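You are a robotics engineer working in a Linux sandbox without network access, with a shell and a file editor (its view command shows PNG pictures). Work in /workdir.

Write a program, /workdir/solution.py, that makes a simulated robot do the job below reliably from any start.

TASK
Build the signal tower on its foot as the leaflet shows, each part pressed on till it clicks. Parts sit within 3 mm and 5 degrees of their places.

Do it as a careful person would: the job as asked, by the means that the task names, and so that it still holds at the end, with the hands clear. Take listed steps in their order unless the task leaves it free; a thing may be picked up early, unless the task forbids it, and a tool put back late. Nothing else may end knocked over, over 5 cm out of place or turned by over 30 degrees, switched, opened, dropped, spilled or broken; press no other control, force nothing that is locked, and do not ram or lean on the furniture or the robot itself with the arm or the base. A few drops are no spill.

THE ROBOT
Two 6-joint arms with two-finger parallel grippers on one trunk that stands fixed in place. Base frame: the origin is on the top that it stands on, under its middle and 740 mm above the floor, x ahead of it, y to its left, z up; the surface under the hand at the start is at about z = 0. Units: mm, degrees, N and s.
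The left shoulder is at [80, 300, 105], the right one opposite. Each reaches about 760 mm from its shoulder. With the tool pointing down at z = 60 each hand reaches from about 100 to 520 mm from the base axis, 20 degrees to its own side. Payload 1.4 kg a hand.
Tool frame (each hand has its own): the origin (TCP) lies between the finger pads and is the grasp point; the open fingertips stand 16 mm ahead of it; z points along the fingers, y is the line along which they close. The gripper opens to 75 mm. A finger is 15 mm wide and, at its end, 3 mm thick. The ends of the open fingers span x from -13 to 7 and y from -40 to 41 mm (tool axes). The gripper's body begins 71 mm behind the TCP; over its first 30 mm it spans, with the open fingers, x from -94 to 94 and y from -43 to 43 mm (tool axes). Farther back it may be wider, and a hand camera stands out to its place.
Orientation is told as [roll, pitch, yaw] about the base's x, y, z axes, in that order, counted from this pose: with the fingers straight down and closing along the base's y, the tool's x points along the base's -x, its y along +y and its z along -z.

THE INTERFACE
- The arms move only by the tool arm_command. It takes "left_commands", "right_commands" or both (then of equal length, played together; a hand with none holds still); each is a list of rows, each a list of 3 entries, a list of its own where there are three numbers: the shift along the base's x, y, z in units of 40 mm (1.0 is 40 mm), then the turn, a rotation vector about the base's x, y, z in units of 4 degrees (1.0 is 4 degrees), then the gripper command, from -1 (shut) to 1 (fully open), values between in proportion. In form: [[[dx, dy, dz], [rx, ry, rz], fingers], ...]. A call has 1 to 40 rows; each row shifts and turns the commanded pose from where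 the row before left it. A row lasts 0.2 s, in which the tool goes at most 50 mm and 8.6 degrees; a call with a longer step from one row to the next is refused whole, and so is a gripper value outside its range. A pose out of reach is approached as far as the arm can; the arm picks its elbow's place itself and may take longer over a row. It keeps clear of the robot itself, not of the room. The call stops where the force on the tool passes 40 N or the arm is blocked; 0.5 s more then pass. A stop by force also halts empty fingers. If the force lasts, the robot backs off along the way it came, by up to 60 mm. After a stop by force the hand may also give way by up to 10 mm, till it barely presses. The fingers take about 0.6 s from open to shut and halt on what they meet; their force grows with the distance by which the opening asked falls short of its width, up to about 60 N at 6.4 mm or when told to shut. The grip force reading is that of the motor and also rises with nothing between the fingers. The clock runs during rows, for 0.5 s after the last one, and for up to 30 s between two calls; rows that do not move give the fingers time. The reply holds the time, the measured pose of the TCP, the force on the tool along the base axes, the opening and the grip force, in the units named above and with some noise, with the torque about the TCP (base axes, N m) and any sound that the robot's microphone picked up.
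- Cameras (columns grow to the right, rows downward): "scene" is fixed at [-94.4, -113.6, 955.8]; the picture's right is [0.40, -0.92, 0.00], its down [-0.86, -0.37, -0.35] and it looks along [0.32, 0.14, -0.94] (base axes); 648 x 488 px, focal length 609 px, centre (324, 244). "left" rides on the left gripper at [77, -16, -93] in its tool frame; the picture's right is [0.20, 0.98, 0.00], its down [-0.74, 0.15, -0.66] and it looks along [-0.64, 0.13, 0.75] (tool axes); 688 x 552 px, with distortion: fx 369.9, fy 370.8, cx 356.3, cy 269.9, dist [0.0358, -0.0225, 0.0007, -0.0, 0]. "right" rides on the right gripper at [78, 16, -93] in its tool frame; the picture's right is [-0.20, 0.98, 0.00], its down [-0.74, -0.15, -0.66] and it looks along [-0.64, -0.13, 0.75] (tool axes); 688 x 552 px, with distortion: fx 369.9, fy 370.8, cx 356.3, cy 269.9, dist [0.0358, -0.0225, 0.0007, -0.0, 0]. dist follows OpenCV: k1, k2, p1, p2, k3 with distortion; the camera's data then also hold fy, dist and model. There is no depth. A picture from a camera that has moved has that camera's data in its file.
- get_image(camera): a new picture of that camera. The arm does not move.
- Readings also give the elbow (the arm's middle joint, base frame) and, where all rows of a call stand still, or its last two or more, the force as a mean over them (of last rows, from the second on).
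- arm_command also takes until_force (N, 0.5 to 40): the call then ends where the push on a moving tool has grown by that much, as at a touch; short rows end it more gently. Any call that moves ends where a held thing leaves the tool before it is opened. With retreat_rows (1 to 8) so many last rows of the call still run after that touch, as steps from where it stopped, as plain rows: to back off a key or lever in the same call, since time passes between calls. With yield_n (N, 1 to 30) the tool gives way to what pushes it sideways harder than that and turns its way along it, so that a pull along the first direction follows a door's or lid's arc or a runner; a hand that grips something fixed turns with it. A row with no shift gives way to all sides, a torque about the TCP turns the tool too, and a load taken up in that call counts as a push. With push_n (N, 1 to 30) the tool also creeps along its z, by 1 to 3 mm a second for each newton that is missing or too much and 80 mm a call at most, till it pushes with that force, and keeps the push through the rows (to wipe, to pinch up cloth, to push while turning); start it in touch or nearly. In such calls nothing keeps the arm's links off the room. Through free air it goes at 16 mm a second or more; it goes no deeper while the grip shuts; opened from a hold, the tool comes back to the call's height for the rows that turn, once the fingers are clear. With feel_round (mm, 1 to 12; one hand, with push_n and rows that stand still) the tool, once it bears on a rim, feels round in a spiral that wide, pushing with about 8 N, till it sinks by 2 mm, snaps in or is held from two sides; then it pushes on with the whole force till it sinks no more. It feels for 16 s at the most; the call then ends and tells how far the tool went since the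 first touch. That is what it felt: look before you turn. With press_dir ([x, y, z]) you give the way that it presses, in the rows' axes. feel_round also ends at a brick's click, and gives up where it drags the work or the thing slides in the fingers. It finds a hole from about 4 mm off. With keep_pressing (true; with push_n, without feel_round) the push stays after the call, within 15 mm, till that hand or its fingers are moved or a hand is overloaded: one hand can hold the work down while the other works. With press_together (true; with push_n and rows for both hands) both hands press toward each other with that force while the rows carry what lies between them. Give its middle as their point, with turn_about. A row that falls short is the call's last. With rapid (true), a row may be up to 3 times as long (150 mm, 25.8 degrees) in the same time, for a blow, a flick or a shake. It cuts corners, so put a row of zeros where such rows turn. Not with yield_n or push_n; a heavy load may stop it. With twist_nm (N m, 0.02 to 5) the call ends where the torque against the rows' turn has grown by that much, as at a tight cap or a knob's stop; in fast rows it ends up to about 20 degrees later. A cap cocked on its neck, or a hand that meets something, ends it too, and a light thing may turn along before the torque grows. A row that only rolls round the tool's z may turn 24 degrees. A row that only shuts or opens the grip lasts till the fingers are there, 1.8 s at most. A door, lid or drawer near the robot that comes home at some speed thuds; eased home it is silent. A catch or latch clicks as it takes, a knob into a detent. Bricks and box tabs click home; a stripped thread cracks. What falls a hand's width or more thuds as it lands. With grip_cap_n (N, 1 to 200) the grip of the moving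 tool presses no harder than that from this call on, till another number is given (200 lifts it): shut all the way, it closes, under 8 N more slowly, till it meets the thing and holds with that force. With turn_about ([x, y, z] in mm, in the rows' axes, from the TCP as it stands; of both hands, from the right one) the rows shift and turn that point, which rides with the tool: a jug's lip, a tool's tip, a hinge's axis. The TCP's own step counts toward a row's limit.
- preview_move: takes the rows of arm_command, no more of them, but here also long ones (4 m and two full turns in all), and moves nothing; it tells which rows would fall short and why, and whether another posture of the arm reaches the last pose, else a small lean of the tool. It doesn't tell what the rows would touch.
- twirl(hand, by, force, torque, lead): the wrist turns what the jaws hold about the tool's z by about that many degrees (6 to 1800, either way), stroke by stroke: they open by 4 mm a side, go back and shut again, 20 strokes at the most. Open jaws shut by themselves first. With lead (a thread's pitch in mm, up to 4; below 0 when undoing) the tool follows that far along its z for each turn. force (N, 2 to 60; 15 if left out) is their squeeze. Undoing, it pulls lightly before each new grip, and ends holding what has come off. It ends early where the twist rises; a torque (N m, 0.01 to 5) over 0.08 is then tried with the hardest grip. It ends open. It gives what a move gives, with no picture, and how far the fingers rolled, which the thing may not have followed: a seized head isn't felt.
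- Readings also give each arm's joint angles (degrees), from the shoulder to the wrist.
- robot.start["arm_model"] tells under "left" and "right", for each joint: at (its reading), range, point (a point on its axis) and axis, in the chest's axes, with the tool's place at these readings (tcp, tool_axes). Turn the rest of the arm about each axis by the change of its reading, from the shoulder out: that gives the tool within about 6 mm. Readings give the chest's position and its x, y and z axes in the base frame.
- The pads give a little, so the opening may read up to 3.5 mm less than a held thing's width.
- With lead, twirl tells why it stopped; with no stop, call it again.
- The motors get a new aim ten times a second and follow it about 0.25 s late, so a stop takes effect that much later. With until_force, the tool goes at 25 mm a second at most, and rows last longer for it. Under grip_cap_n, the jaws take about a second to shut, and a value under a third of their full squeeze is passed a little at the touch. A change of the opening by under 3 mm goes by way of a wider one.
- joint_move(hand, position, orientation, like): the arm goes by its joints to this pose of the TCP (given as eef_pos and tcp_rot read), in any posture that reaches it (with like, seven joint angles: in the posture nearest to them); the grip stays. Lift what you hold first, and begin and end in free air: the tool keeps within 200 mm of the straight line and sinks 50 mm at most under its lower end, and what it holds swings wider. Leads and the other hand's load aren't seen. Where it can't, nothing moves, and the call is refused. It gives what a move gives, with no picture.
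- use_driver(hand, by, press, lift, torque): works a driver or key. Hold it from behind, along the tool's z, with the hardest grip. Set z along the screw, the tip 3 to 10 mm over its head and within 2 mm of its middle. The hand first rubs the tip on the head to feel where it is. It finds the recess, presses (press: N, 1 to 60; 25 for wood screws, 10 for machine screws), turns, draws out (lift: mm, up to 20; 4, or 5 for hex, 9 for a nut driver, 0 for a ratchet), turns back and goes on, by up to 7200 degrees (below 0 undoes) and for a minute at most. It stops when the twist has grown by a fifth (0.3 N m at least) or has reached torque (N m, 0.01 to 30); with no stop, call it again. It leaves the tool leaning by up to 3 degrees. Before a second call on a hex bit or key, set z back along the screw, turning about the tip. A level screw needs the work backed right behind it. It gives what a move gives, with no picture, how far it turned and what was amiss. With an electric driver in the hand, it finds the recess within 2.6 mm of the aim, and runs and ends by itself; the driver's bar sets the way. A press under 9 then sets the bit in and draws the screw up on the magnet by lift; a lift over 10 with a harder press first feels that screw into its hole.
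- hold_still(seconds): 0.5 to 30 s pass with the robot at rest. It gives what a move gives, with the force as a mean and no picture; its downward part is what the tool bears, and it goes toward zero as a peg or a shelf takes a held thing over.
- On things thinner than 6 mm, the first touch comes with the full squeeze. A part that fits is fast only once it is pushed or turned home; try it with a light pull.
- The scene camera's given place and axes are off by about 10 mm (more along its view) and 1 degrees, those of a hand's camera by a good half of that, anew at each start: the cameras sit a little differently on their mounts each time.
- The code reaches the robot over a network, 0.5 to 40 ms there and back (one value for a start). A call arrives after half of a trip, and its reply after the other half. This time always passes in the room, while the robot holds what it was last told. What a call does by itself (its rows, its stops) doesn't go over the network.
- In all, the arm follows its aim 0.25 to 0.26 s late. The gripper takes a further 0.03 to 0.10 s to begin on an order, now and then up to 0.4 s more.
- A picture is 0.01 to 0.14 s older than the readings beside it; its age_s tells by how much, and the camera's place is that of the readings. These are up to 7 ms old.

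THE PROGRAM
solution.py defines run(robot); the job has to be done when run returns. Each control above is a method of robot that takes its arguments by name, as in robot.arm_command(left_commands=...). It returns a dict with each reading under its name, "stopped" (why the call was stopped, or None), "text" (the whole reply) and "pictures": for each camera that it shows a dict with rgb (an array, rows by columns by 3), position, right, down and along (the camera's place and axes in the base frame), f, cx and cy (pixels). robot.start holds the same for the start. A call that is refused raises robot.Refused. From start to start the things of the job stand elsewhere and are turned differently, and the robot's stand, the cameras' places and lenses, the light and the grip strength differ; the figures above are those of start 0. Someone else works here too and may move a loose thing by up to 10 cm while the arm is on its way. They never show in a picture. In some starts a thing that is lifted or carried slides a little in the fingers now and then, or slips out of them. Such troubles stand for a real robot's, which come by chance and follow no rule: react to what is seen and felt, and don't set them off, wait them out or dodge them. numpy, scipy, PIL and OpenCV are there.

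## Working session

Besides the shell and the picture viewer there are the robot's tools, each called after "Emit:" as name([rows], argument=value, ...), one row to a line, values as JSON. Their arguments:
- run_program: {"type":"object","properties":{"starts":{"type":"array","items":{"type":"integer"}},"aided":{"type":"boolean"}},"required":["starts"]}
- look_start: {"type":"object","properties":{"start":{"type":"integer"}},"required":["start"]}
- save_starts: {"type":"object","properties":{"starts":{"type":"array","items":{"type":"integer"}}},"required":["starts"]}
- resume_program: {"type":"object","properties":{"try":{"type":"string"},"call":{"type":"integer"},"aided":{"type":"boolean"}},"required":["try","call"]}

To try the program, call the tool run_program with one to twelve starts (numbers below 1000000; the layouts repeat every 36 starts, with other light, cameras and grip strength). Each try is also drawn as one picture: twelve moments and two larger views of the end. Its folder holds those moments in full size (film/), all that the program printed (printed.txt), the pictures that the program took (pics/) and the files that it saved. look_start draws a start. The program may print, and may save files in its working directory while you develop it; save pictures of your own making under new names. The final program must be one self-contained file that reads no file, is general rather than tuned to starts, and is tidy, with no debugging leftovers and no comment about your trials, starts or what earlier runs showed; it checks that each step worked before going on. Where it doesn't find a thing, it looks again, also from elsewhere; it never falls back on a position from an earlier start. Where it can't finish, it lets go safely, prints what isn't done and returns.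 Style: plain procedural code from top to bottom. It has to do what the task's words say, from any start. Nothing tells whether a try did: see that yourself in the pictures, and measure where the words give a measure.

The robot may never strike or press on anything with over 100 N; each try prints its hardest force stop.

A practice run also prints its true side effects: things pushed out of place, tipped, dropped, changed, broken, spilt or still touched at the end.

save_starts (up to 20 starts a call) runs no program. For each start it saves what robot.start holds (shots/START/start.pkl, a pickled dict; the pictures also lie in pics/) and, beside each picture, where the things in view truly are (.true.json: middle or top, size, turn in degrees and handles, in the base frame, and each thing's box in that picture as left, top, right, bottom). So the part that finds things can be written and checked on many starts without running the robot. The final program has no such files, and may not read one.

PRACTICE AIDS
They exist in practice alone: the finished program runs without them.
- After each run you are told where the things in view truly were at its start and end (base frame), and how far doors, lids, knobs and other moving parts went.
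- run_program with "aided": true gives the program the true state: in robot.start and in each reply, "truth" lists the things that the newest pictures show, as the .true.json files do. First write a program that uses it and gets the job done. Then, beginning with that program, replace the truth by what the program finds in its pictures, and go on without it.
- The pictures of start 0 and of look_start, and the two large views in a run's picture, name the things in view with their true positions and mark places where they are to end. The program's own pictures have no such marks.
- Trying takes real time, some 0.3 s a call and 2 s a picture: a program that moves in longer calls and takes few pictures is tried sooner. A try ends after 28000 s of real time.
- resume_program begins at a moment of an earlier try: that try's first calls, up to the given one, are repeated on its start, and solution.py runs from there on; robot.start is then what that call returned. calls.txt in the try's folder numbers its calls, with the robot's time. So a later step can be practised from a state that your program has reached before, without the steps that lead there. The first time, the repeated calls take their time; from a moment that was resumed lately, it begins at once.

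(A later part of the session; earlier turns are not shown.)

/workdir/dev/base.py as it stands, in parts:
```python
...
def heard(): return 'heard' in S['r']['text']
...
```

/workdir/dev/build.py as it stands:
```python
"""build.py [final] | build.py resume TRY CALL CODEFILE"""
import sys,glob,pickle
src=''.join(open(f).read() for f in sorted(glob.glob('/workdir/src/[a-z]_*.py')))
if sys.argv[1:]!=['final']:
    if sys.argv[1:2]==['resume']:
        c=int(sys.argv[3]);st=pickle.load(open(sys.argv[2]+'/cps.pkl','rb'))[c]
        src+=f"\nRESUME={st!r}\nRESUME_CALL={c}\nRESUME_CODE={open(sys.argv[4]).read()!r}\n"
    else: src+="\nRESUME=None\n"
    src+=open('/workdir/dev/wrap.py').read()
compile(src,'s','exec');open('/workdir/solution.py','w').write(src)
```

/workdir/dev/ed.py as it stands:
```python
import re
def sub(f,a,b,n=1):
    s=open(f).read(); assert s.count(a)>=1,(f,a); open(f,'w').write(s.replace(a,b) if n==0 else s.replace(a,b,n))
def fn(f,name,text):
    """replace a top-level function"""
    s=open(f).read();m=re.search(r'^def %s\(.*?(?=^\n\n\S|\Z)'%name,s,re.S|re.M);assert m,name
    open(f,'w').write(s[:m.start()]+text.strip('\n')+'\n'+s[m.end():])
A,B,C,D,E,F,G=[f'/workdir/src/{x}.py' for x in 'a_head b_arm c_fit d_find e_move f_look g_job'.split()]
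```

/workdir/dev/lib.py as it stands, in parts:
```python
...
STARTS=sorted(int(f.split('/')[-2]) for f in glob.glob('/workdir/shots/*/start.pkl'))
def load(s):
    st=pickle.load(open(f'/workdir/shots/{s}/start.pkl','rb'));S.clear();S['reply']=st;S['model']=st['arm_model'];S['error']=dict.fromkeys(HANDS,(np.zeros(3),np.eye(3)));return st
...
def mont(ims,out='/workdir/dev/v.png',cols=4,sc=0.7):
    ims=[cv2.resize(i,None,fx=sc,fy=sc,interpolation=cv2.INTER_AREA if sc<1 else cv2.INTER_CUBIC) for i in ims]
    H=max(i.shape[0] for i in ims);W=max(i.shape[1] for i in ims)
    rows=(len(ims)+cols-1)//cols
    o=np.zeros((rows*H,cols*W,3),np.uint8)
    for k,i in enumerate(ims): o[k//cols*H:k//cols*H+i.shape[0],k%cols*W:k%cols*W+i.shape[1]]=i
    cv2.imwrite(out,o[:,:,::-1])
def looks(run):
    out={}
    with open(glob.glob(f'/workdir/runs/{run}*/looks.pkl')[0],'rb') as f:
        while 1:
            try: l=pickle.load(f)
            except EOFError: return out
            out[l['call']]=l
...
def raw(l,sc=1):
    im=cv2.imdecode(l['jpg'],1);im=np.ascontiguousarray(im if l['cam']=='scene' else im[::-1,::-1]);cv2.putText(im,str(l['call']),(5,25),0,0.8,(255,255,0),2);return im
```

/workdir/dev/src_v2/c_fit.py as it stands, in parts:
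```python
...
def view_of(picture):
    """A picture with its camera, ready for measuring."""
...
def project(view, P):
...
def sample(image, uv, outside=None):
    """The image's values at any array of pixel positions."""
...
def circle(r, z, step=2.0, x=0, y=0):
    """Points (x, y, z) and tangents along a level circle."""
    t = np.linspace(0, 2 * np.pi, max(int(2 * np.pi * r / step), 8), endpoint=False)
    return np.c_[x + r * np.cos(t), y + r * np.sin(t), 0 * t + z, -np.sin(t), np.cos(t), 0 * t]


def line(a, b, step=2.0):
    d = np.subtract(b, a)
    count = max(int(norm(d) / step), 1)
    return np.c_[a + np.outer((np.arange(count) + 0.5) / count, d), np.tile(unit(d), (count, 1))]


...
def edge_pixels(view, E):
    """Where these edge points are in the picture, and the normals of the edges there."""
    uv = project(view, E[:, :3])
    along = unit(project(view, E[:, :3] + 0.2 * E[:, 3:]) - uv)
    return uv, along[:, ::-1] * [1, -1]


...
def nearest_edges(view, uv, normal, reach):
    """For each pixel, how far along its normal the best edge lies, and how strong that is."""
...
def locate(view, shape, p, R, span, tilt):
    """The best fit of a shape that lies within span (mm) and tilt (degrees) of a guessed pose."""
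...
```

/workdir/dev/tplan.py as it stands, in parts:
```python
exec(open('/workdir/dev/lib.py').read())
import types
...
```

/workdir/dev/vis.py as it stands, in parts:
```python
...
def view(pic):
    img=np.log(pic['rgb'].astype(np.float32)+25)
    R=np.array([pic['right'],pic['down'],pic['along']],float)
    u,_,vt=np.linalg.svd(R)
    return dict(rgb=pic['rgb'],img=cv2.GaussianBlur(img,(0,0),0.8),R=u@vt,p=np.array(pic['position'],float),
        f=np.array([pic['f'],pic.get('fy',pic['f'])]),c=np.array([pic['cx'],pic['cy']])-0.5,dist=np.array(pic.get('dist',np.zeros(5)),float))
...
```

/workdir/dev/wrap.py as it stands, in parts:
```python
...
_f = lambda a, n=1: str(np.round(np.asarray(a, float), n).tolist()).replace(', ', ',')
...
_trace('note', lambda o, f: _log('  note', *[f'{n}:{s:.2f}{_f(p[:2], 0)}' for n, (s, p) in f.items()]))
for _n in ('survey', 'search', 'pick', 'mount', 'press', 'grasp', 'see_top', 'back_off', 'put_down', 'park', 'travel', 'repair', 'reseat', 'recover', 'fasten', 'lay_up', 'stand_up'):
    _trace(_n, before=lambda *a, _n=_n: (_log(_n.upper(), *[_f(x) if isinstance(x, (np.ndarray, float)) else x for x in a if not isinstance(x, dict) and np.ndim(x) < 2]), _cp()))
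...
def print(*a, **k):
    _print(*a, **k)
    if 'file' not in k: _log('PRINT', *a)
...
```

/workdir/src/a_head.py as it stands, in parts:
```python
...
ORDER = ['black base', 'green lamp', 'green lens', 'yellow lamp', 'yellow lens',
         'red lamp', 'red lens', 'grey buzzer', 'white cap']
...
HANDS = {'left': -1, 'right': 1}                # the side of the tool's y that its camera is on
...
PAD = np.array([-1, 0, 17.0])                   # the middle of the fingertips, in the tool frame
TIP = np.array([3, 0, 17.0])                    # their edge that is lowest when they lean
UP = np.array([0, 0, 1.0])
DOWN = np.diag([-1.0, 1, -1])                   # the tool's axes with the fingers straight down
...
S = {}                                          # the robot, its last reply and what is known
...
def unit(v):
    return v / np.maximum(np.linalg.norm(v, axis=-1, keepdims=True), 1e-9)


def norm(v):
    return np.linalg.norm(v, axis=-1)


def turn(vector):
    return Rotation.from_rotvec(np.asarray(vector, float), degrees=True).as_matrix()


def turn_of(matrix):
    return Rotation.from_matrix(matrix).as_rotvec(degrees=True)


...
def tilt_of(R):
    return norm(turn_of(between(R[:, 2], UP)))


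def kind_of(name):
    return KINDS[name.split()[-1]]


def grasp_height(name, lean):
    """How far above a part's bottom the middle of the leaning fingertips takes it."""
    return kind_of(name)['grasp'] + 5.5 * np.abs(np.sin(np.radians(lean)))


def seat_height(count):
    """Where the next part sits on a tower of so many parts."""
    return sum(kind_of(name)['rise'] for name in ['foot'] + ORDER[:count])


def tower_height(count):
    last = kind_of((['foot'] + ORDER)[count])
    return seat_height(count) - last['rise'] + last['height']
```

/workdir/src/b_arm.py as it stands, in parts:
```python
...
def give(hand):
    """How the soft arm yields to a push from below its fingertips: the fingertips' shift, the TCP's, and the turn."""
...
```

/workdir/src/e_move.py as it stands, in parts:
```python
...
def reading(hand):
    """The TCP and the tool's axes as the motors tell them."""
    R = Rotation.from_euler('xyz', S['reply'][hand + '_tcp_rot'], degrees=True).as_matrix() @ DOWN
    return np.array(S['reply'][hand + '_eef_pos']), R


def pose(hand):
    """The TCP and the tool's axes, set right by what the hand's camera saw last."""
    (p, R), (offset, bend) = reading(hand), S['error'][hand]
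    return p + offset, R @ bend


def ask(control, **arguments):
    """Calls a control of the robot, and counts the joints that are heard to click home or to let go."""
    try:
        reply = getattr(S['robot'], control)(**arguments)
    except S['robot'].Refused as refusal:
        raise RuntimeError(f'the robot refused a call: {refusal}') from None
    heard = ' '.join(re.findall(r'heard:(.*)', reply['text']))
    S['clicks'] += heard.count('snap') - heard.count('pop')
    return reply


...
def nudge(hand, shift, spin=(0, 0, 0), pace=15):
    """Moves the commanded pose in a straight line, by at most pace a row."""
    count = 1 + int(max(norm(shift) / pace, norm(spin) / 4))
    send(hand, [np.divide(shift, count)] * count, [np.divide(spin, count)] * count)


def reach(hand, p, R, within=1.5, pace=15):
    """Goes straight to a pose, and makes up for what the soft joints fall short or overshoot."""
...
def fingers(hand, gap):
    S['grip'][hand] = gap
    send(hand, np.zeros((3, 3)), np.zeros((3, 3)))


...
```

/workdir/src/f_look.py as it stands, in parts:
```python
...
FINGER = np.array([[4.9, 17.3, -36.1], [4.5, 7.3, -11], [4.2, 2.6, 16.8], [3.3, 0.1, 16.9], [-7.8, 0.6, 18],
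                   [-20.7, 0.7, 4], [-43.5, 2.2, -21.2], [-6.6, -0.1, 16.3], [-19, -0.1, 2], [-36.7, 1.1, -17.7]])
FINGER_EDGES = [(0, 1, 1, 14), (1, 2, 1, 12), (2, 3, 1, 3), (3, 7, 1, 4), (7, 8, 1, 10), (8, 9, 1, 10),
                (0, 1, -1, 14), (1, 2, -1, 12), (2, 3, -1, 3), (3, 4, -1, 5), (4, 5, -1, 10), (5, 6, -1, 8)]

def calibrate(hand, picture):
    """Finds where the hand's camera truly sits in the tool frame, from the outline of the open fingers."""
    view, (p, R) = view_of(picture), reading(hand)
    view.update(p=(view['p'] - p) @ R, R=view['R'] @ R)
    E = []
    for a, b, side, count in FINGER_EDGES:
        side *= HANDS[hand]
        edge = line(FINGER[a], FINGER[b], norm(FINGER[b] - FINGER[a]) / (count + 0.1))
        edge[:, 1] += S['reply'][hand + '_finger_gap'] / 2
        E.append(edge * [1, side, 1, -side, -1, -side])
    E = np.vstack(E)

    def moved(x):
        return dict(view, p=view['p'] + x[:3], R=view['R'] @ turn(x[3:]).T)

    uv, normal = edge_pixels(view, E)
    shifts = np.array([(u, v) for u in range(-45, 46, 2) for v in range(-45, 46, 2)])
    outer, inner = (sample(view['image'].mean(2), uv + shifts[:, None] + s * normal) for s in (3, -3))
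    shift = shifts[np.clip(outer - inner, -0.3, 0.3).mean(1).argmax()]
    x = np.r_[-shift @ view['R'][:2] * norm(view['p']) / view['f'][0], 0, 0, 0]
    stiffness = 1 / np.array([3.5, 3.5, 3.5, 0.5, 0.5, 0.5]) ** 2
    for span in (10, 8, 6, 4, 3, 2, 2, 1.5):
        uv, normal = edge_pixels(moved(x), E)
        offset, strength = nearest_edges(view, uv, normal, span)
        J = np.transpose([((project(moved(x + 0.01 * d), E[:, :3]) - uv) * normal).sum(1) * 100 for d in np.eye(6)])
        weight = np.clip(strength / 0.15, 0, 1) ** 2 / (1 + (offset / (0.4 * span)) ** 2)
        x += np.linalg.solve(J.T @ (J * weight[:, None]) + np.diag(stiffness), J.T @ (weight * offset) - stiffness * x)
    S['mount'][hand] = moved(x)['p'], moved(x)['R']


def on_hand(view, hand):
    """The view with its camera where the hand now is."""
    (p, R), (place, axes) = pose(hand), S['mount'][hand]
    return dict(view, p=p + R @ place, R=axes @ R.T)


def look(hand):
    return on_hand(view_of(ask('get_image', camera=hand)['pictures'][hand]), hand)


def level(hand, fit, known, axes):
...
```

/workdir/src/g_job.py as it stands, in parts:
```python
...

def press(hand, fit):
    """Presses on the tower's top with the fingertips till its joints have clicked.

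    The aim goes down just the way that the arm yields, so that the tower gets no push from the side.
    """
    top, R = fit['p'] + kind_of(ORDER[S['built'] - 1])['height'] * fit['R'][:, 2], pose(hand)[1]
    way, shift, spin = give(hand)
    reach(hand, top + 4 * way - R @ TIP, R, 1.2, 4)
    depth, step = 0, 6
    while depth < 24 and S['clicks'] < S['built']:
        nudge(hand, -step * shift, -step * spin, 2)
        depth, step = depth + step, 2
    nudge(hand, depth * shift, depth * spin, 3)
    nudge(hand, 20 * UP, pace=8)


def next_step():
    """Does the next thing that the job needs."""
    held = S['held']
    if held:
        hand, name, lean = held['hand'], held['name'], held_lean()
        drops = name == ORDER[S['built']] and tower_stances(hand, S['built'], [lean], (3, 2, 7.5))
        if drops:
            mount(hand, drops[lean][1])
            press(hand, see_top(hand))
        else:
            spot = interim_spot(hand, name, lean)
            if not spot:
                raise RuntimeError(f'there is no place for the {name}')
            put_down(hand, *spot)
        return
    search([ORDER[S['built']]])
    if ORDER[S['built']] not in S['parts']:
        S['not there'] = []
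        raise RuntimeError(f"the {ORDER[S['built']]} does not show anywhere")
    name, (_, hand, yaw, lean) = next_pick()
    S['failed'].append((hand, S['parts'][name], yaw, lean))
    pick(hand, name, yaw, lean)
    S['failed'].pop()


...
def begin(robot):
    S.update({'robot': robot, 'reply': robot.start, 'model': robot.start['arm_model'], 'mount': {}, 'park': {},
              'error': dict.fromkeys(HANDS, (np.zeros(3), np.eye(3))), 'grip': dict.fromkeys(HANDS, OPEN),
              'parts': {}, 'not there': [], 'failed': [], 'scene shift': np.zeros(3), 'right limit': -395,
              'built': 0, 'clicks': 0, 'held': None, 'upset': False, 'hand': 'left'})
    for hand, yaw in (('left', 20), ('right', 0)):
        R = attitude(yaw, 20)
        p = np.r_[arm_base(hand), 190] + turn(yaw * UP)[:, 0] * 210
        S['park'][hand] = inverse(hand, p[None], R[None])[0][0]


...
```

```bash
cd /workdir && cat > dev/show.py <<'E'
exec(open('/workdir/dev/lib.py').read())
L=looks(sys.argv[1]);cs=[int(c) for c in sys.argv[2].split(',')] if sys.argv[2]!='all' else sorted(L)
box=[int(x) for x in sys.argv[3].split(',')] if len(sys.argv)>3 else None
ims=[]
for c in cs:
    im=raw(L[c])
    if box: im=np.ascontiguousarray(im[box[1]:box[3],box[0]:box[2]]);cv2.putText(im,str(c),(5,20),0,0.6,(255,255,0),2)
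    ims.append((255*(im/255.)**0.7).astype(np.uint8))
mont(ims,cols=int(sys.argv[5]) if len(sys.argv)>5 else 4,sc=float(sys.argv[4]) if len(sys.argv)>4 else 0.6)
E
python3 -c "
exec(open('/workdir/dev/lib.py').read())
print(sorted(looks('025_start12')))"; python3 dev/show.py 025_start12 all 200,90,480,350 1.2 5
```

```text
[56, 60, 62, 64, 66, 68, 70, 72, 74, 76, 78, 80, 82]
```

View /workdir/dev/v.png

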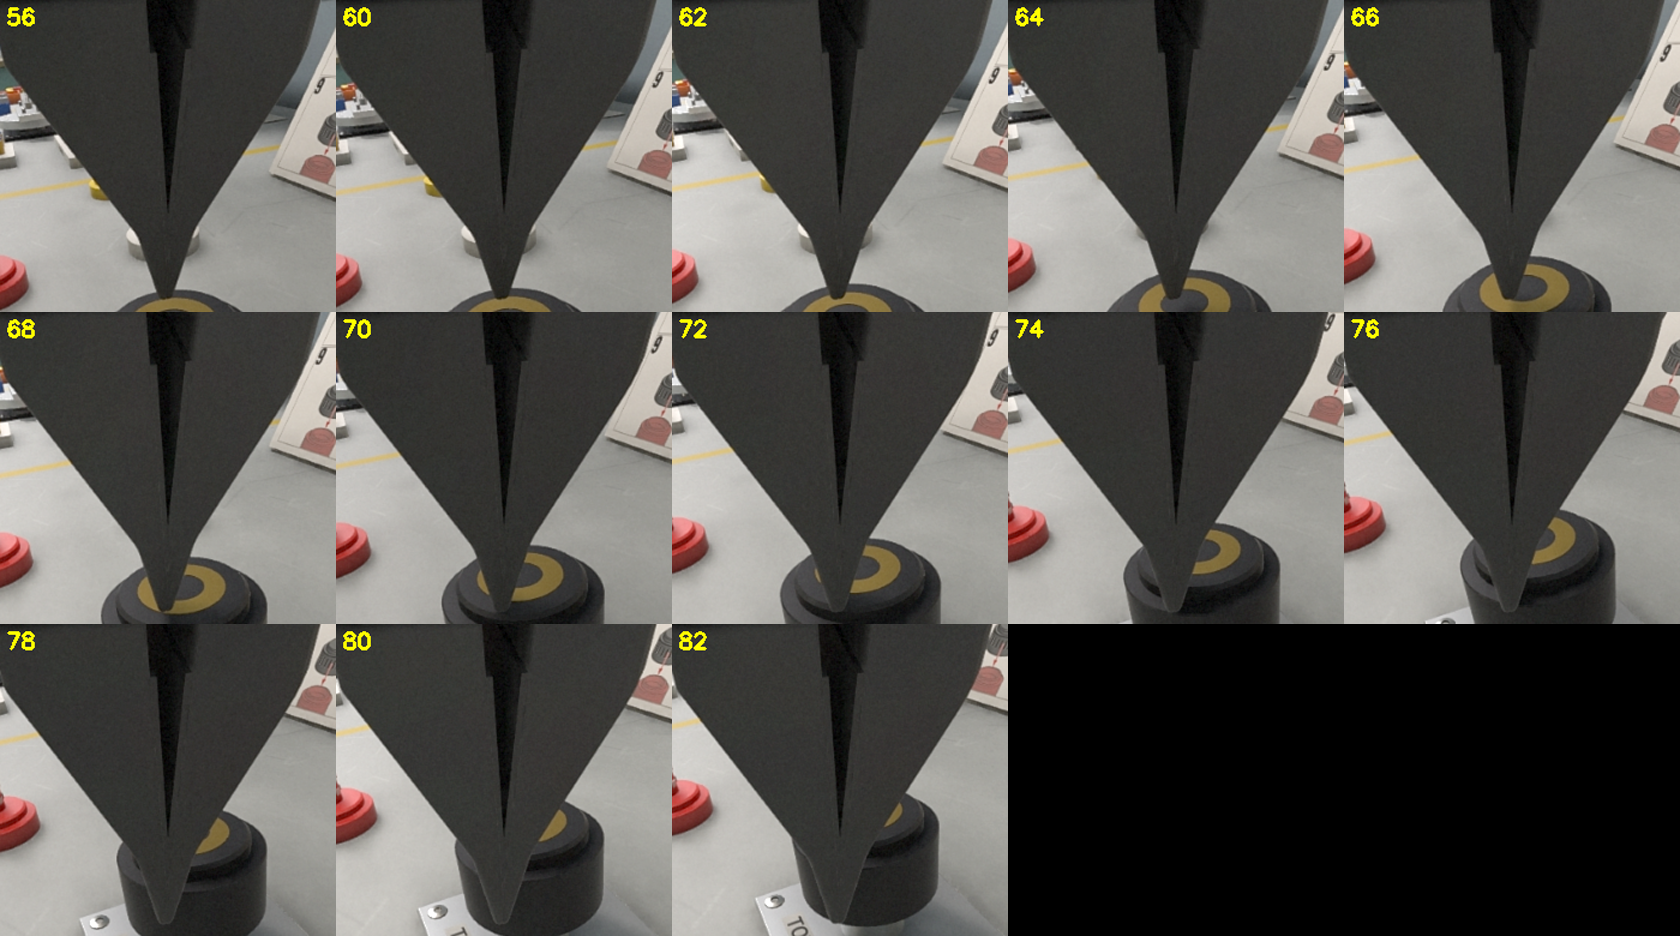

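```bash
cd /workdir && cat > dev/t34.py <<'E'
exec(open('/workdir/dev/lib.py').read())
import types
ims=[]
for s,hand in ((12,'right'),(22,'left'),(25,'left'),(6,'right'),(0,'left'),(15,'right')):
    st=load(s);begin(types.SimpleNamespace(start=st));pic=st['pictures'][hand];calibrate(hand,pic)
    v0=view_of(pic);p,R=reading(hand);v=dict(v0,p=S['mount'][hand][0],R=S['mount'][hand][1])
    print(s,hand,_f(v['p']-(v0['p']-p)@R) if 0 else (v['p']-(v0['p']-p)@R).round(1),turn_of((v0['R']@R).T@v['R']).round(2),((v0['p']-p)@R).round(1))
    im=cv2.resize((255*(pic['rgb']/255.)**0.6).astype(np.uint8),None,fx=2,fy=2,interpolation=cv2.INTER_CUBIC)
    for a,b,side,count in FINGER_EDGES:
        side*=HANDS[hand];e=line(FINGER[a],FINGER[b],norm(FINGER[b]-FINGER[a])/(count+.1));e[:,1]+=st[hand+'_finger_gap']/2
        for u in project(v,e[:,:3]*[1,side,1]): cv2.circle(im,(int(u[0]*2+.5),int(u[1]*2+.5)),2,(0,255,255),-1)
    ims.append(np.ascontiguousarray(im[::-1,::-1][0:800,200:1200]))
mont(ims,cols=3,sc=0.62)
E
python3 dev/t34.py; grep -h "held \[" runs/022_start12/log.txt | head -0; for r in 022_start12 022_start22 022_start25 022_start0 022_start15 022_start34 018_start6; do echo $r; awk '/ pic /{c=$3} /held \[/{split($3,a,/[][,]/); s[c]=s[c]" "a[3]} END{for(k in s) print k, substr(s[k],1,150)}' runs/$r/log.txt; done
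```

```text
12 right [-4.9  3.1 -0.2] [ 0.05  0.39 -0.38] [ 77.2  16.7 -93.1]
22 left [-2.7  3.6 -4.9] [ 0.88  0.84 -0.15] [ 76.3 -16.6 -94.6]
25 left [-1.9 -5.   1.4] [-0.29  0.35  0.28] [ 77.7 -17.  -94.8]
6 right [-3.   3.2  0.6] [0.09 0.47 0.04] [ 77.1  15.4 -93.4]
0 left [ 1.1 -4.9  1.9] [-0.34 -0.69 -0.06] [ 78.1 -15.6 -94.4]
15 right [ 0.9 -3.6  1.9] [ 0.65 -0.19  0.03] [ 77.   15.9 -93.1]
022_start12
right  4.2 4.2 3.9 4.1 4.1 4.1 4.1 4.1 4.2 4.2 4.2
022_start22
left  -2.2 -2.1 -2.1 -2.0 -2.1 -1.9 -2.0 -1.9 -1.9 -1.9
right  -0.4 -0.4 -0.3 -0.3 -0.3 -0.4 -0.4 -0.3 -0.3 -0.3 -0.3 -0.3 -0.2 -0.1 -0.2 -0.5 -0.4 -0.3 -0.2 -0.2 -0.1 -0.1 -0.0 -0.3 -0.3 -0.2 -0.2 -0.3 -0.5 -0.7
022_start25
left  -7.1 -7.1 -7.1 -7.3 -7.3
right  -0.4 -0.4 -0.4 -0.4 -0.4 -0.3 -0.4 -0.3 -0.3
022_start0
left  0.2 0.2 0.3 0.3 0.4 0.3 0.3 0.4 0.3 0.4 0.4 0.4 0.3 0.1 0.1 0.3 0.2 0.1 0.2 0.4 0.3 0.3 0.3 0.3 0.4 0.3 0.3
right  -0.3 -0.3 -0.4 -0.3 -0.3 -0.2 -0.2 -0.1 -0.1 -0.1 -0.2 -0.3 -0.2 -0.2 -0.2 -0.1 -0.3 -0.2 -0.2 -0.1
022_start15
left  -0.0 -0.0 0.1 0.1 0.1 0.1 0.1 0.1 0.1 0.1 0.1 0.1
right  -0.2 -0.2 -0.2 -0.2 -0.2 -0.1 -0.1 -0.1 -0.1 0.0 0.1 0.1 0.2 0.2 0.2 -0.1 -0.0 -0.0 -0.0 -0.2 -0.2 -0.1 -0.1 -0.1 -0.1 -0.2 -0.2 -0.1 -0.1 -0.0 -0.2 
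022_start34
left  0.2 0.2 0.2 0.2 0.2 0.2 0.1 0.4 0.3 0.3 0.3 0.3 0.2 0.2 0.1 0.0 0.0 0.4 0.3 0.3 0.3 0.3 0.3 0.3 0.3 0.0 0.1 0.1 0.1 0.1 0.1
right  -0.1 -0.1 -0.2 -0.1 -0.0 0.0 -0.1
018_start6
left  0.2 0.2 0.1 0.2 0.1 0.2 0.2 0.3 0.2 0.2 0.0 0.1 0.1 0.1 0.1
right  -1.5 -1.5 -1.6 -1.6 -1.4 -1.5 -1.5 -1.5 -1.5 -1.8 -1.7 -1.7 -1.7 -1.7 -1.7 -1.4 -1.6 -1.5 -1.5 -1.2 -1.4 -1.4 -1.3 -0.9 -2.8 -2.8 -2.9
```

View /workdir/dev/v.png

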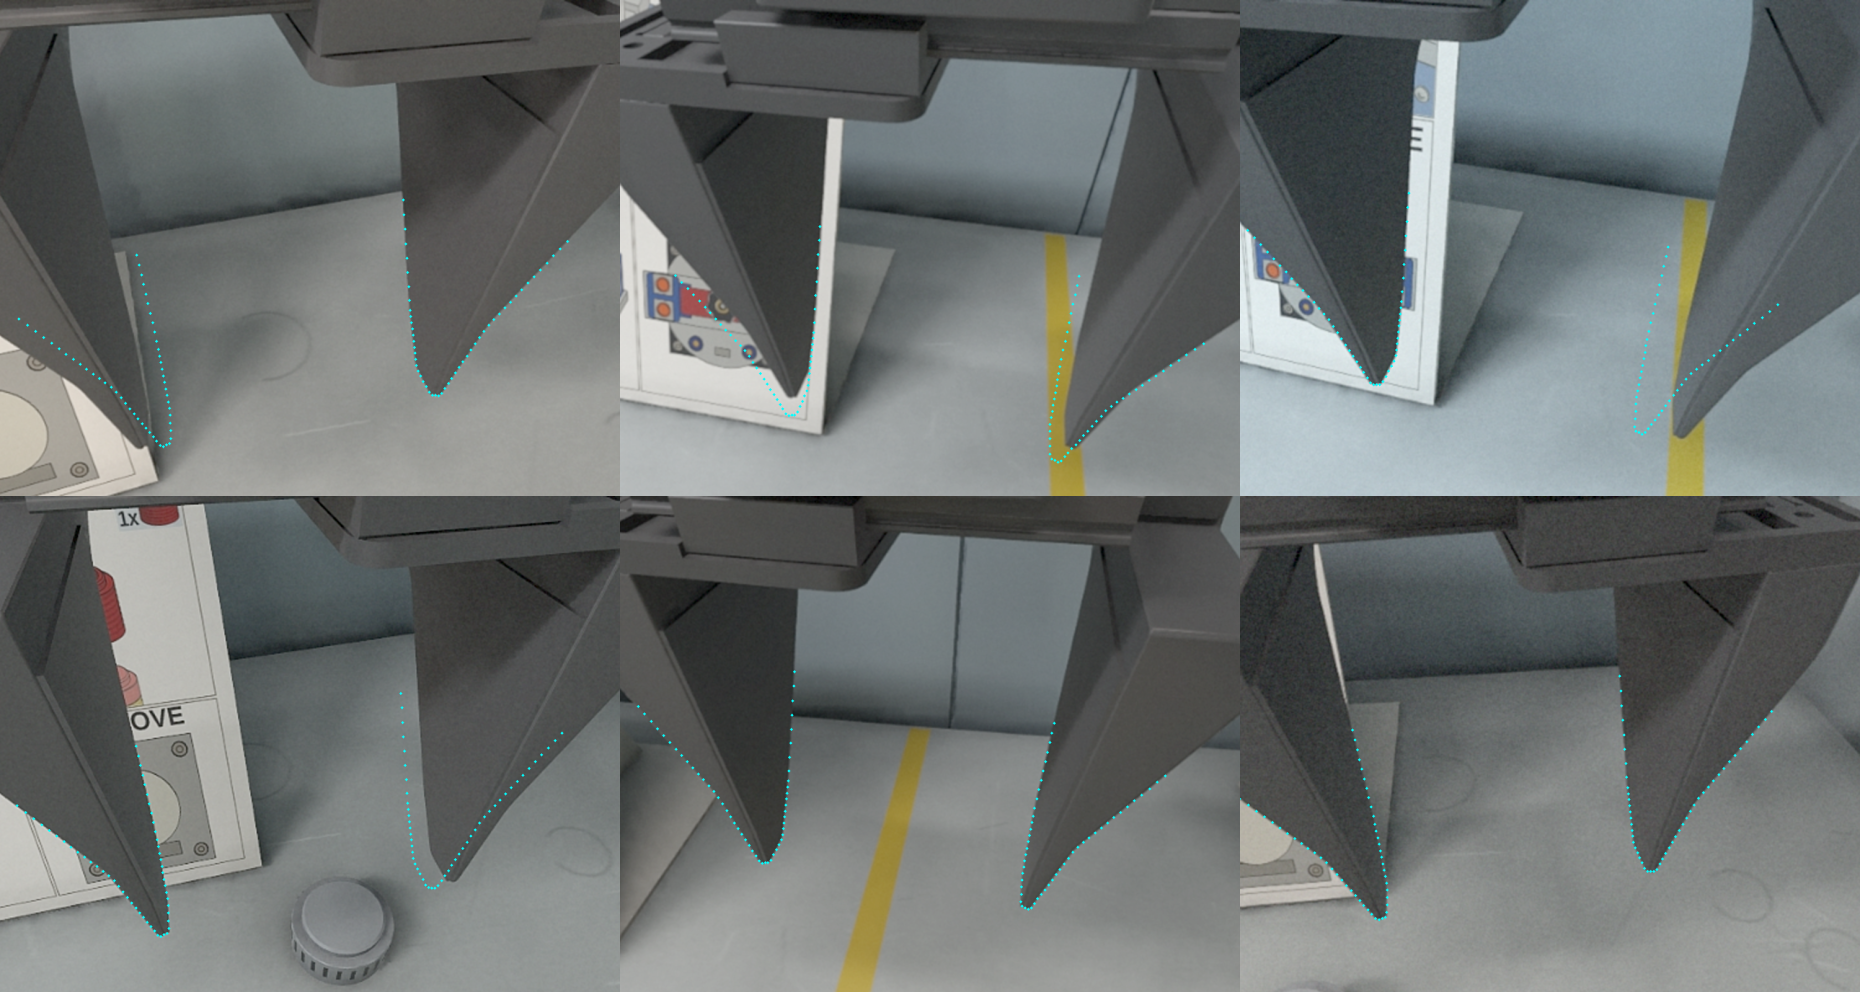

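```bash
cd /workdir && python3 - <<'X'
exec(open('dev/ed.py').read())
fn(F,'calibrate','''
def calibrate(hand, picture):
    """Finds where the hand's camera truly sits in the tool frame, from the outline of the open fingers.

    Gives the share of the outline that lies on edges of the picture.
    """
    view, (p, R) = view_of(picture), reading(hand)
    view.update(p=(view['p'] - p) @ R, R=view['R'] @ R)
    E = []
    for a, b, side, count in FINGER_EDGES:
        side *= HANDS[hand]
        edge = line(FINGER[a], FINGER[b], norm(FINGER[b] - FINGER[a]) / (count + 0.1))
        edge[:, 1] += S['reply'][hand + '_finger_gap'] / 2
        E.append(edge * [1, side, 1, -side, -1, -side])
    E = np.vstack(E)

    def moved(x):
        return dict(view, p=view['p'] + x[:3] @ view['R'], R=turn(x[3:]) @ view['R'])

    def fitted(x):
        stiffness = 1 / np.array([4, 4, 8, 0.5, 0.5, 0.5]) ** 2
        for span in (6, 4, 3, 2, 2, 1.5):
            uv, normal = edge_pixels(moved(x), E)
            offset, strength = nearest_edges(view, uv, normal, span)
            J = np.transpose([((project(moved(x + d), E[:, :3]) - uv) * normal).sum(1) for d in np.eye(6) / 100]) * 100
            weight = np.clip(strength / 0.15, 0, 1) ** 2 / (1 + (offset / (0.4 * span)) ** 2)
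            x = x + np.linalg.solve(J.T @ (J * weight[:, None]) + np.diag(stiffness),
                                    J.T @ (weight * offset) - stiffness * x)
        return np.mean((np.abs(offset) < 1) & (strength > 0.03)), moved(x)

    normal, grey, starts = edge_pixels(view, E)[1], view['image'].mean(2), []
    for depth in range(-24, 25, 3):
        shifts = np.array([(x, y, depth) for x in np.arange(-16, 16.1, 0.8) for y in np.arange(-16, 16.1, 0.8)])
        uv = project(view, E[:, :3] - (shifts @ view['R'])[:, None])
        scores = np.clip(sample(grey, uv + 3 * normal) - sample(grey, uv - 3 * normal), -0.1, 0.2).mean(1)
        starts.append((scores.max(), np.r_[shifts[scores.argmax()], 0, 0, 0]))
    share, best = max((fitted(x) for _, x in sorted(starts, key=lambda start: -start[0])[:4]), key=lambda fit: fit[0])
    S['mount'][hand] = best['p'], best['R']
    return share
''')
X
cat > dev/t35.py <<'E'
exec(open('/workdir/dev/lib.py').read())
import types
rows=[];t=time.time()
for s in STARTS:
  st=load(s);begin(types.SimpleNamespace(start=st))
  for hand in HANDS:
    pic=st['pictures'][hand];sh=calibrate(hand,pic)
    v0=view_of(pic);p,R=reading(hand);P,A=S['mount'][hand]
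    rows.append([s,HANDS[hand],sh,*((v0['R']@R)@(P-(v0['p']-p)@R)),*turn_of(A@(v0['R']@R).T)])
rows=np.array(rows);np.set_printoptions(suppress=True,linewidth=150)
print(time.time()-t);print(rows[np.argsort(rows[:,2])[:14]].round(2));print(np.percentile(rows[:,2],[25,50,75]))
for h in (-1,1): r=rows[rows[:,1]==h];print(r[:,3:].mean(0).round(2),r[:,3:].std(0).round(2),np.abs(r[:,3:]).max(0).round(1))
E
python3 dev/t35.py; python3 dev/t34.py
```

```text
30.718671321868896
[[ 48.    -1.     0.93   0.05  -4.31  -2.6    0.63   0.19   0.3 ]
 [105.     1.     0.93   3.85   2.3    5.66   0.02  -0.4    0.23]
 [ 53.    -1.     0.95  -5.05   0.96   8.8   -0.13   0.33  -0.07]
 [  7.    -1.     0.95   0.63   0.39   0.24  -0.48  -0.     0.03]
 [ 50.    -1.     0.95  -0.1   -2.8   -7.02  -0.36  -0.38   0.24]
 [ 54.    -1.     0.95  -0.59  -1.31  -2.47  -0.75   0.68   0.53]
 [ 49.    -1.     0.95   1.09  -4.14   0.94  -0.66   0.    -0.13]
 [ 12.    -1.     0.96  -0.32  -5.55   8.74  -0.22   0.14  -0.02]
 [ 41.    -1.     0.96   1.12   1.18  -3.49  -0.85  -0.35   0.04]
 [ 51.    -1.     0.96   6.03  -1.58   1.84  -0.32   0.05  -0.38]
 [ 39.    -1.     0.96  -2.16  -1.82  -3.61  -0.45   0.68   0.29]
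 [ 14.    -1.     0.96  -3.85  -4.9    2.15  -0.13   0.09  -0.15]
 [ 18.    -1.     0.96   5.52   2.37   3.74  -0.5    0.44   0.12]
 [ 17.    -1.     0.96  -1.97  -1.    -0.35  -0.1   -0.32  -0.24]]
[0.98095238 0.99047619 1.        ]
[-0.4  -0.14  2.74 -0.21  0.15 -0.01] [3.32 3.56 6.58 0.31 0.29 0.34] [ 8.6  8.3 18.2  0.9  0.8  1. ]
[ 0.31 -0.14  1.98 -0.18 -0.13  0.  ] [3.62 2.93 6.74 0.3  0.26 0.35] [ 9.2  7.8 23.8  0.9  0.8  0.7]
12 right [-10.5  -2.2   7.2] [ 0.38 -0.16  0.04] [ 77.2  16.7 -93.1]
22 left [-4.2  6.2  3.3] [0.29 0.14 0.3 ] [ 76.3 -16.6 -94.6]
25 left [-10.9   2.9  14.3] [-0.33 -0.11 -0.21] [ 77.7 -17.  -94.8]
6 right [-8.5  4.6  8.7] [ 0.41  0.2  -0.31] [ 77.1  15.4 -93.4]
0 left [ 1.  -4.9  1.9] [-0.33 -0.7  -0.05] [ 78.1 -15.6 -94.4]
15 right [ 0.9 -3.7  1.9] [ 0.65 -0.19  0.03] [ 77.   15.9 -93.1]
```

View /workdir/dev/v.png

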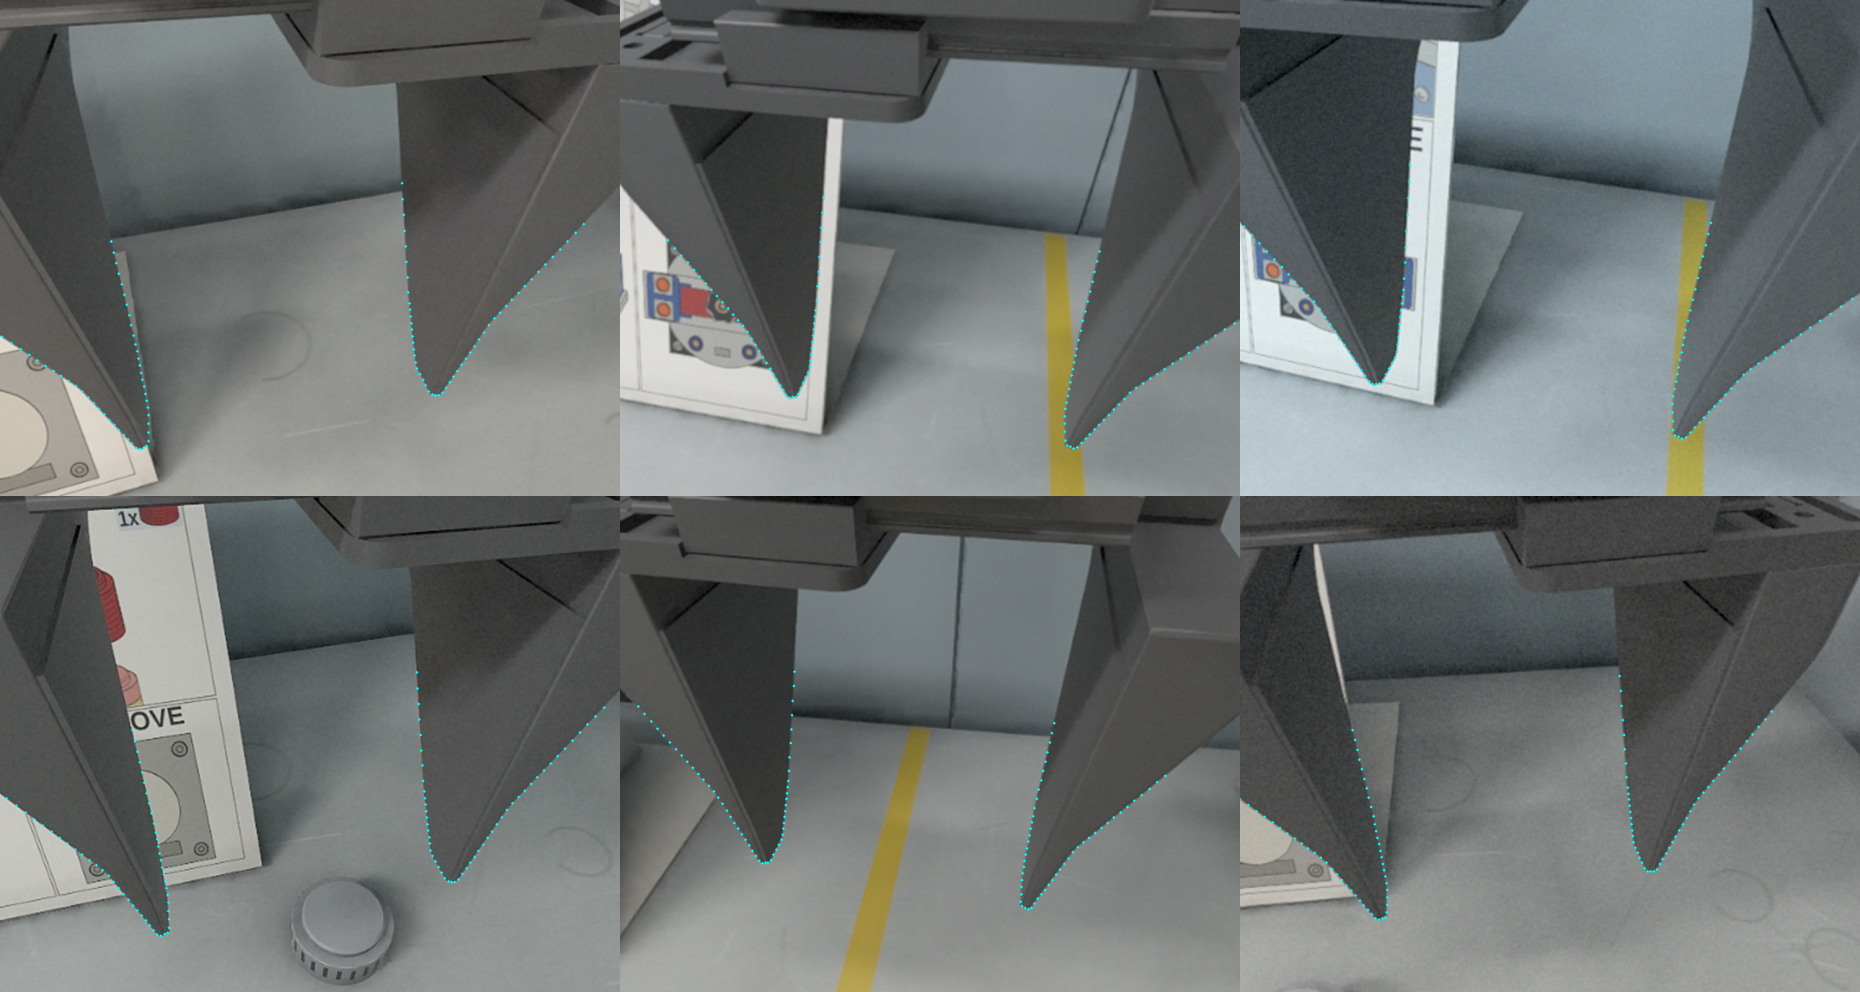

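```bash
cd /workdir && python3 - <<'X'
exec(open('dev/ed.py').read())
fn(G,'see_top','''
def see_top(hand, gap):
    """Lifts the fingers over the part that was put on last, sets them to a gap, and measures that part."""
    count, R = S['built'], pose(hand)[1]
    reach(hand, S['foot'] + (tower_height(count) + 10) * UP - R @ TIP, R, 3, 8)
    fingers(hand, gap)
    return locate(look(hand), kind_of(ORDER[count - 1]), S['foot'] + (seat_height(count - 1) + 1) * UP, np.eye(3), 8, 6)
''')
fn(G,'press','''
def press(hand, fit):
    """Presses on the tower's top with the fingertips till a joint is heard.

    From the touch on, the aim goes just the way that the arm yields, so that the tower gets no push from the side.
    """
    top, R = fit['p'] + kind_of(ORDER[S['built'] - 1])['height'] * fit['R'][:, 2], pose(hand)[1]
    way, shift, spin = give(hand)
    touch = top + unit(way * [1, 1, 0])
    reach(hand, touch + 4 * UP - R @ TIP, R, 1.2, 4)
    sounds, depth = S['sounds'], 0
    nudge(hand, (touch - R @ TIP - pose(hand)[0]) * UP, pace=2)
    while depth < 26 and S['sounds'] == sounds:
        p, R = pose(hand)
        if norm((p + R @ TIP - top)[:2]) > 9:
            break
        nudge(hand, -2 * shift, -2 * spin, 2)
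        depth += 2
    nudge(hand, depth * shift, depth * spin, 2)
    nudge(hand, 12 * UP, pace=4)


def ease(hand, fit):
    """Lifts the tower's top a little and lets it go: a joint that has opened only clicks again after that."""
    R = pose(hand)[1]
    height = grasp_height(ORDER[S['built'] - 1], tilt_of(R @ DOWN)) + 1
    reach(hand, fit['p'] + height * UP - R @ PAD, R, 0.8, 8)
    fingers(hand, 54)
    fingers(hand, 44)
    start = pose(hand)[0][2]
    for _ in range(8):
        if pose(hand)[0][2] < start + 3.5:
            nudge(hand, 2 * UP, pace=1)
    fingers(hand, 66)


def fasten(hand):
    """Presses the part that was put on last home, and any joint below it that lets go meanwhile."""
    name = ORDER[S['built'] - 1]
    for attempt in range(9):
        if attempt % 2:
            ease(hand, see_top(hand, 66))
        else:
            press(hand, see_top(hand, 33 if name.endswith('lens') else 0))
        if S['clicks'] >= S['built']:
            break
''')
sub(G,"press(hand, see_top(hand))","fasten(hand)")
sub(G,"'clicks': 0,","'clicks': 0, 'sounds': 0,")
sub(E,"""    S['clicks'] += heard.count('snap') - heard.count('pop')
""","""    S['clicks'] += heard.count('snap') - heard.count('pop')
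    S['sounds'] += heard.count('snap') + heard.count('pop')
""")
sub('dev/wrap.py',"'repair', 'reseat',","'ease', 'reseat',")
X
cat > dev/r7.py <<'E'
S['sounds']=0
for hand in HANDS:
    pass
fasten(S['hand'])
nudge(S['hand'],20*UP);look(S['hand'])
E
grep -n "SEE_TOP" runs/022_start0/log.txt runs/022_start22/log.txt runs/022_start15/log.txt runs/022_start34/log.txt | awk -F: '{print $1,$3}' | tr '\n' ';' | sed 's/runs.022_//g; s/.log.txt//g; s/SEE_TOP//g'
```

```text
start0 [70]  left;start0 [97]  left;start0 [125]  left;start0 [157]  left;start0 [190]  right;start0 [221]  left;start0 [251]  right;start0 [283]  right;start0 [313]  right;start22 [35]  right;start22 [68]  right;start22 [100]  left;start22 [147]  left;start22 [184]  right;start22 [212]  right;start22 [241]  right;start22 [267]  right;start22 [300]  right;start15 [39]  right;start15 [88]  right;start15 [123]  right;start15 [151]  right;start15 [182]  left;start15 [218]  left;start15 [252]  right;start15 [280]  right;start15 [308]  right;start34 [54]  left;start34 [88]  left;start34 [116]  left;start34 [146]  left;start34 [185]  right;start34 [216]  left;
```

```bash
cd /workdir && python3 dev/build.py resume runs/022_start0 313 dev/r7.py
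```

```text
(no output)
```

Emit:
resume_program(try="022_start0", call=313)

```text
start 0: the program ran to its end; ended at 394 s after 17 calls; force stops 0; side effects: none; picture: runs/026_start0/film.png
truly, at the start (base frame, mm): black terminal base middle [314.0, 103.0, 15.0], turned 6.0 degrees; green lamp unit middle [34.0, -101.0, 19.0], turned -60.0 degrees; green lens middle [271.0, 300.0, 19.0], turned -11.0 degrees; yellow lamp unit middle [98.0, 41.0, 19.0], turned 122.0 degrees; yellow lens middle [270.0, 189.0, 19.0], turned 150.0 degrees; red lamp unit middle [168.0, -102.0, 19.0], turned 132.0 degrees; red lens middle [240.0, -188.0, 19.0], turned 45.0 degrees; grey buzzer middle [355.0, -85.0, 14.0], turned -179.0 degrees; white top cap middle [115.0, 165.0, 9.0], turned 162.0 degrees; orange finger pin middle [270.0, 405.0, 24.0], turned -90.0 degrees; leaflet middle [523.0, -130.0, 133.0], turned -88.0 degrees; brass air fitting middle [175.0, 462.0, 20.0], turned -90.0 degrees; brass air fitting middle [175.0, 508.0, 20.0], turned -90.0 degrees; leaflet middle [499.0, 670.0, 133.0], turned -90.0 degrees
truly, at the end (base frame, mm): black terminal base middle [230.0, -30.0, 41.0], turned -19.0 degrees; green lamp unit middle [230.0, -30.0, 69.0], turned -15.0 degrees; green lens middle [230.0, -30.0, 81.0], turned -101.0 degrees; yellow lamp unit middle [230.0, -30.0, 113.0], turned -143.0 degrees; yellow lens middle [230.0, -30.0, 125.0], turned 139.0 degrees; red lamp unit middle [230.0, -30.0, 158.0], turned -170.0 degrees; red lens middle [230.0, -30.0, 169.0], turned 25.0 degrees; grey buzzer middle [230.0, -30.0, 196.0], turned -174.0 degrees; white top cap middle [230.0, -30.0, 213.0], turned 121.0 degrees; orange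 finger pin middle [270.0, 405.0, 24.0], turned -90.0 degrees; orange finger pin middle [270.0, 445.0, 24.0], turned -90.0 degrees; orange finger pin middle [270.0, 485.0, 24.0], turned -90.0 degrees; brass air fitting middle [175.0, 462.0, 20.0], turned -90.0 degrees; orange finger pin middle [270.0, 525.0, 24.0], turned -90.0 degrees; brass air fitting middle [175.0, 508.0, 20.0], turned -90.0 degrees; leaflet middle [523.0, -130.0, 133.0], turned -88.0 degrees
END built 9 clicks 9 calls 330 pics 2 real 33 cpu 1
```

```bash
cd /workdir && python3 dev/build.py resume runs/022_start22 300 dev/r7.py
```

```text
(no output)
```

Emit:
resume_program(try="022_start22", call=300)

```text
start 22: the program ran to its end; ended at 499 s after 140 calls; force stops 0; side effects: none; picture: runs/027_start22/film.png
truly, at the start (base frame, mm): black terminal base middle [331.0, 123.0, 15.0], turned -178.0 degrees; green lamp unit middle [187.0, -315.0, 19.0], turned 170.0 degrees; green lens middle [151.0, -173.0, 19.0], turned 75.0 degrees; yellow lamp unit middle [104.0, 93.0, 19.0], turned 71.0 degrees; yellow lens middle [396.0, 46.0, 19.0], turned -106.0 degrees; red lamp unit middle [60.0, -105.0, 19.0], turned 93.0 degrees; red lens middle [383.0, -197.0, 19.0], turned -131.0 degrees; grey buzzer middle [291.0, -321.0, 14.0], turned 165.0 degrees; white top cap middle [296.0, -26.0, 9.0], turned -40.0 degrees; orange finger pin middle [320.0, 305.0, 24.0], turned -90.0 degrees; orange finger pin middle [320.0, 345.0, 24.0], turned -90.0 degrees; orange finger pin middle [320.0, 385.0, 24.0], turned -90.0 degrees; orange finger pin middle [320.0, 425.0, 24.0], turned -90.0 degrees; leaflet middle [570.0, -158.0, 133.0], turned -85.0 degrees; leaflet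 middle [549.0, 570.0, 133.0], turned -90.0 degrees
truly, at the end (base frame, mm): black terminal base middle [280.0, -130.0, 41.0], turned 161.0 degrees; green lamp unit middle [280.0, -130.0, 69.0], turned -172.0 degrees; green lens middle [280.0, -130.0, 81.0], turned 92.0 degrees; yellow lamp unit middle [280.0, -130.0, 113.0], turned 131.0 degrees; yellow lens middle [280.0, -130.0, 125.0], turned -98.0 degrees; red lamp unit middle [280.0, -130.0, 158.0], turned -4.0 degrees; red lens middle [280.0, -130.0, 169.0], turned -111.0 degrees; grey buzzer middle [280.0, -130.0, 196.0], turned -138.0 degrees; white top cap middle [434.0, -60.0, 9.0], turned 71.0 degrees; brass air fitting middle [225.0, 362.0, 20.0], turned -90.0 degrees; brass air fitting middle [225.0, 408.0, 20.0], turned -90.0 degrees; orange finger pin middle [320.0, 385.0, 24.0], turned -90.0 degrees; orange finger pin middle [320.0, 345.0, 24.0], turned -90.0 degrees; orange finger pin middle [320.0, 425.0, 24.0], turned -90.0 degrees; orange finger pin middle [320.0, 305.0, 24.0], turned -90.0 degrees; leaflet middle [570.0, -158.0, 133.0], turned -85.0 degrees
[343] heard: pop
[416] heard: thud
END built 9 clicks 7 calls 440 pics 10 real 220 cpu 3
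```

```bash
cd /workdir && python3 dev/build.py resume runs/022_start34 216 dev/r7.py
```

```text
(no output)
```

Emit:
resume_program(try="022_start34", call=216)

```text
start 34: the program ran to its end; ended at 275 s after 11 calls; force stops 0; side effects: none; picture: runs/028_start34/film.png
truly, at the start (base frame, mm): black terminal base middle [55.0, 475.0, 15.0], turned 61.0 degrees; green lamp unit middle [135.0, 17.0, 19.0], turned -35.0 degrees; green lens middle [203.0, 222.0, 19.0], turned -157.0 degrees; yellow lamp unit middle [174.0, 337.0, 19.0], turned -22.0 degrees; yellow lens middle [333.0, 36.0, 19.0], turned -2.0 degrees; red lamp unit middle [214.0, -62.0, 19.0], turned -78.0 degrees; red lens middle [167.0, -172.0, 19.0], turned 40.0 degrees; grey buzzer middle [353.0, 157.0, 14.0], turned 68.0 degrees; white top cap middle [348.0, 249.0, 9.0], turned -22.0 degrees; leaflet middle [526.0, 172.0, 133.0], turned -84.0 degrees; orange finger pin middle [270.0, 555.0, 24.0], turned -90.0 degrees; orange finger pin middle [270.0, 595.0, 24.0], turned -90.0 degrees; orange finger pin middle [270.0, 635.0, 24.0], turned -90.0 degrees; brass air fitting middle [175.0, 612.0, 20.0], turned -90.0 degrees; orange finger pin middle [270.0, 675.0, 24.0], turned -90.0 degrees; brass air fitting middle [175.0, 658.0, 20.0], turned -90.0 degrees
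truly, at the end (base frame, mm): black terminal base middle [230.0, 120.0, 41.0], turned -119.0 degrees; green lamp unit middle [230.0, 120.0, 69.0], turned 10.0 degrees; green lens middle [230.0, 120.0, 81.0], turned -117.0 degrees; yellow lamp unit middle [230.0, 120.0, 113.0], turned -25.0 degrees; yellow lens middle [230.0, 120.0, 125.0], turned -5.0 degrees; red lamp unit middle [230.0, 120.0, 158.0], turned -57.0 degrees; red lens middle [167.0, -172.0, 19.0], turned 40.0 degrees; grey buzzer middle [353.0, 157.0, 14.0], turned 68.0 degrees; white top cap middle [348.0, 249.0, 9.0], turned -22.0 degrees; leaflet middle [526.0, 172.0, 133.0], turned -84.0 degrees
END built 6 clicks 6 calls 227 pics 2 real 14 cpu 1
```

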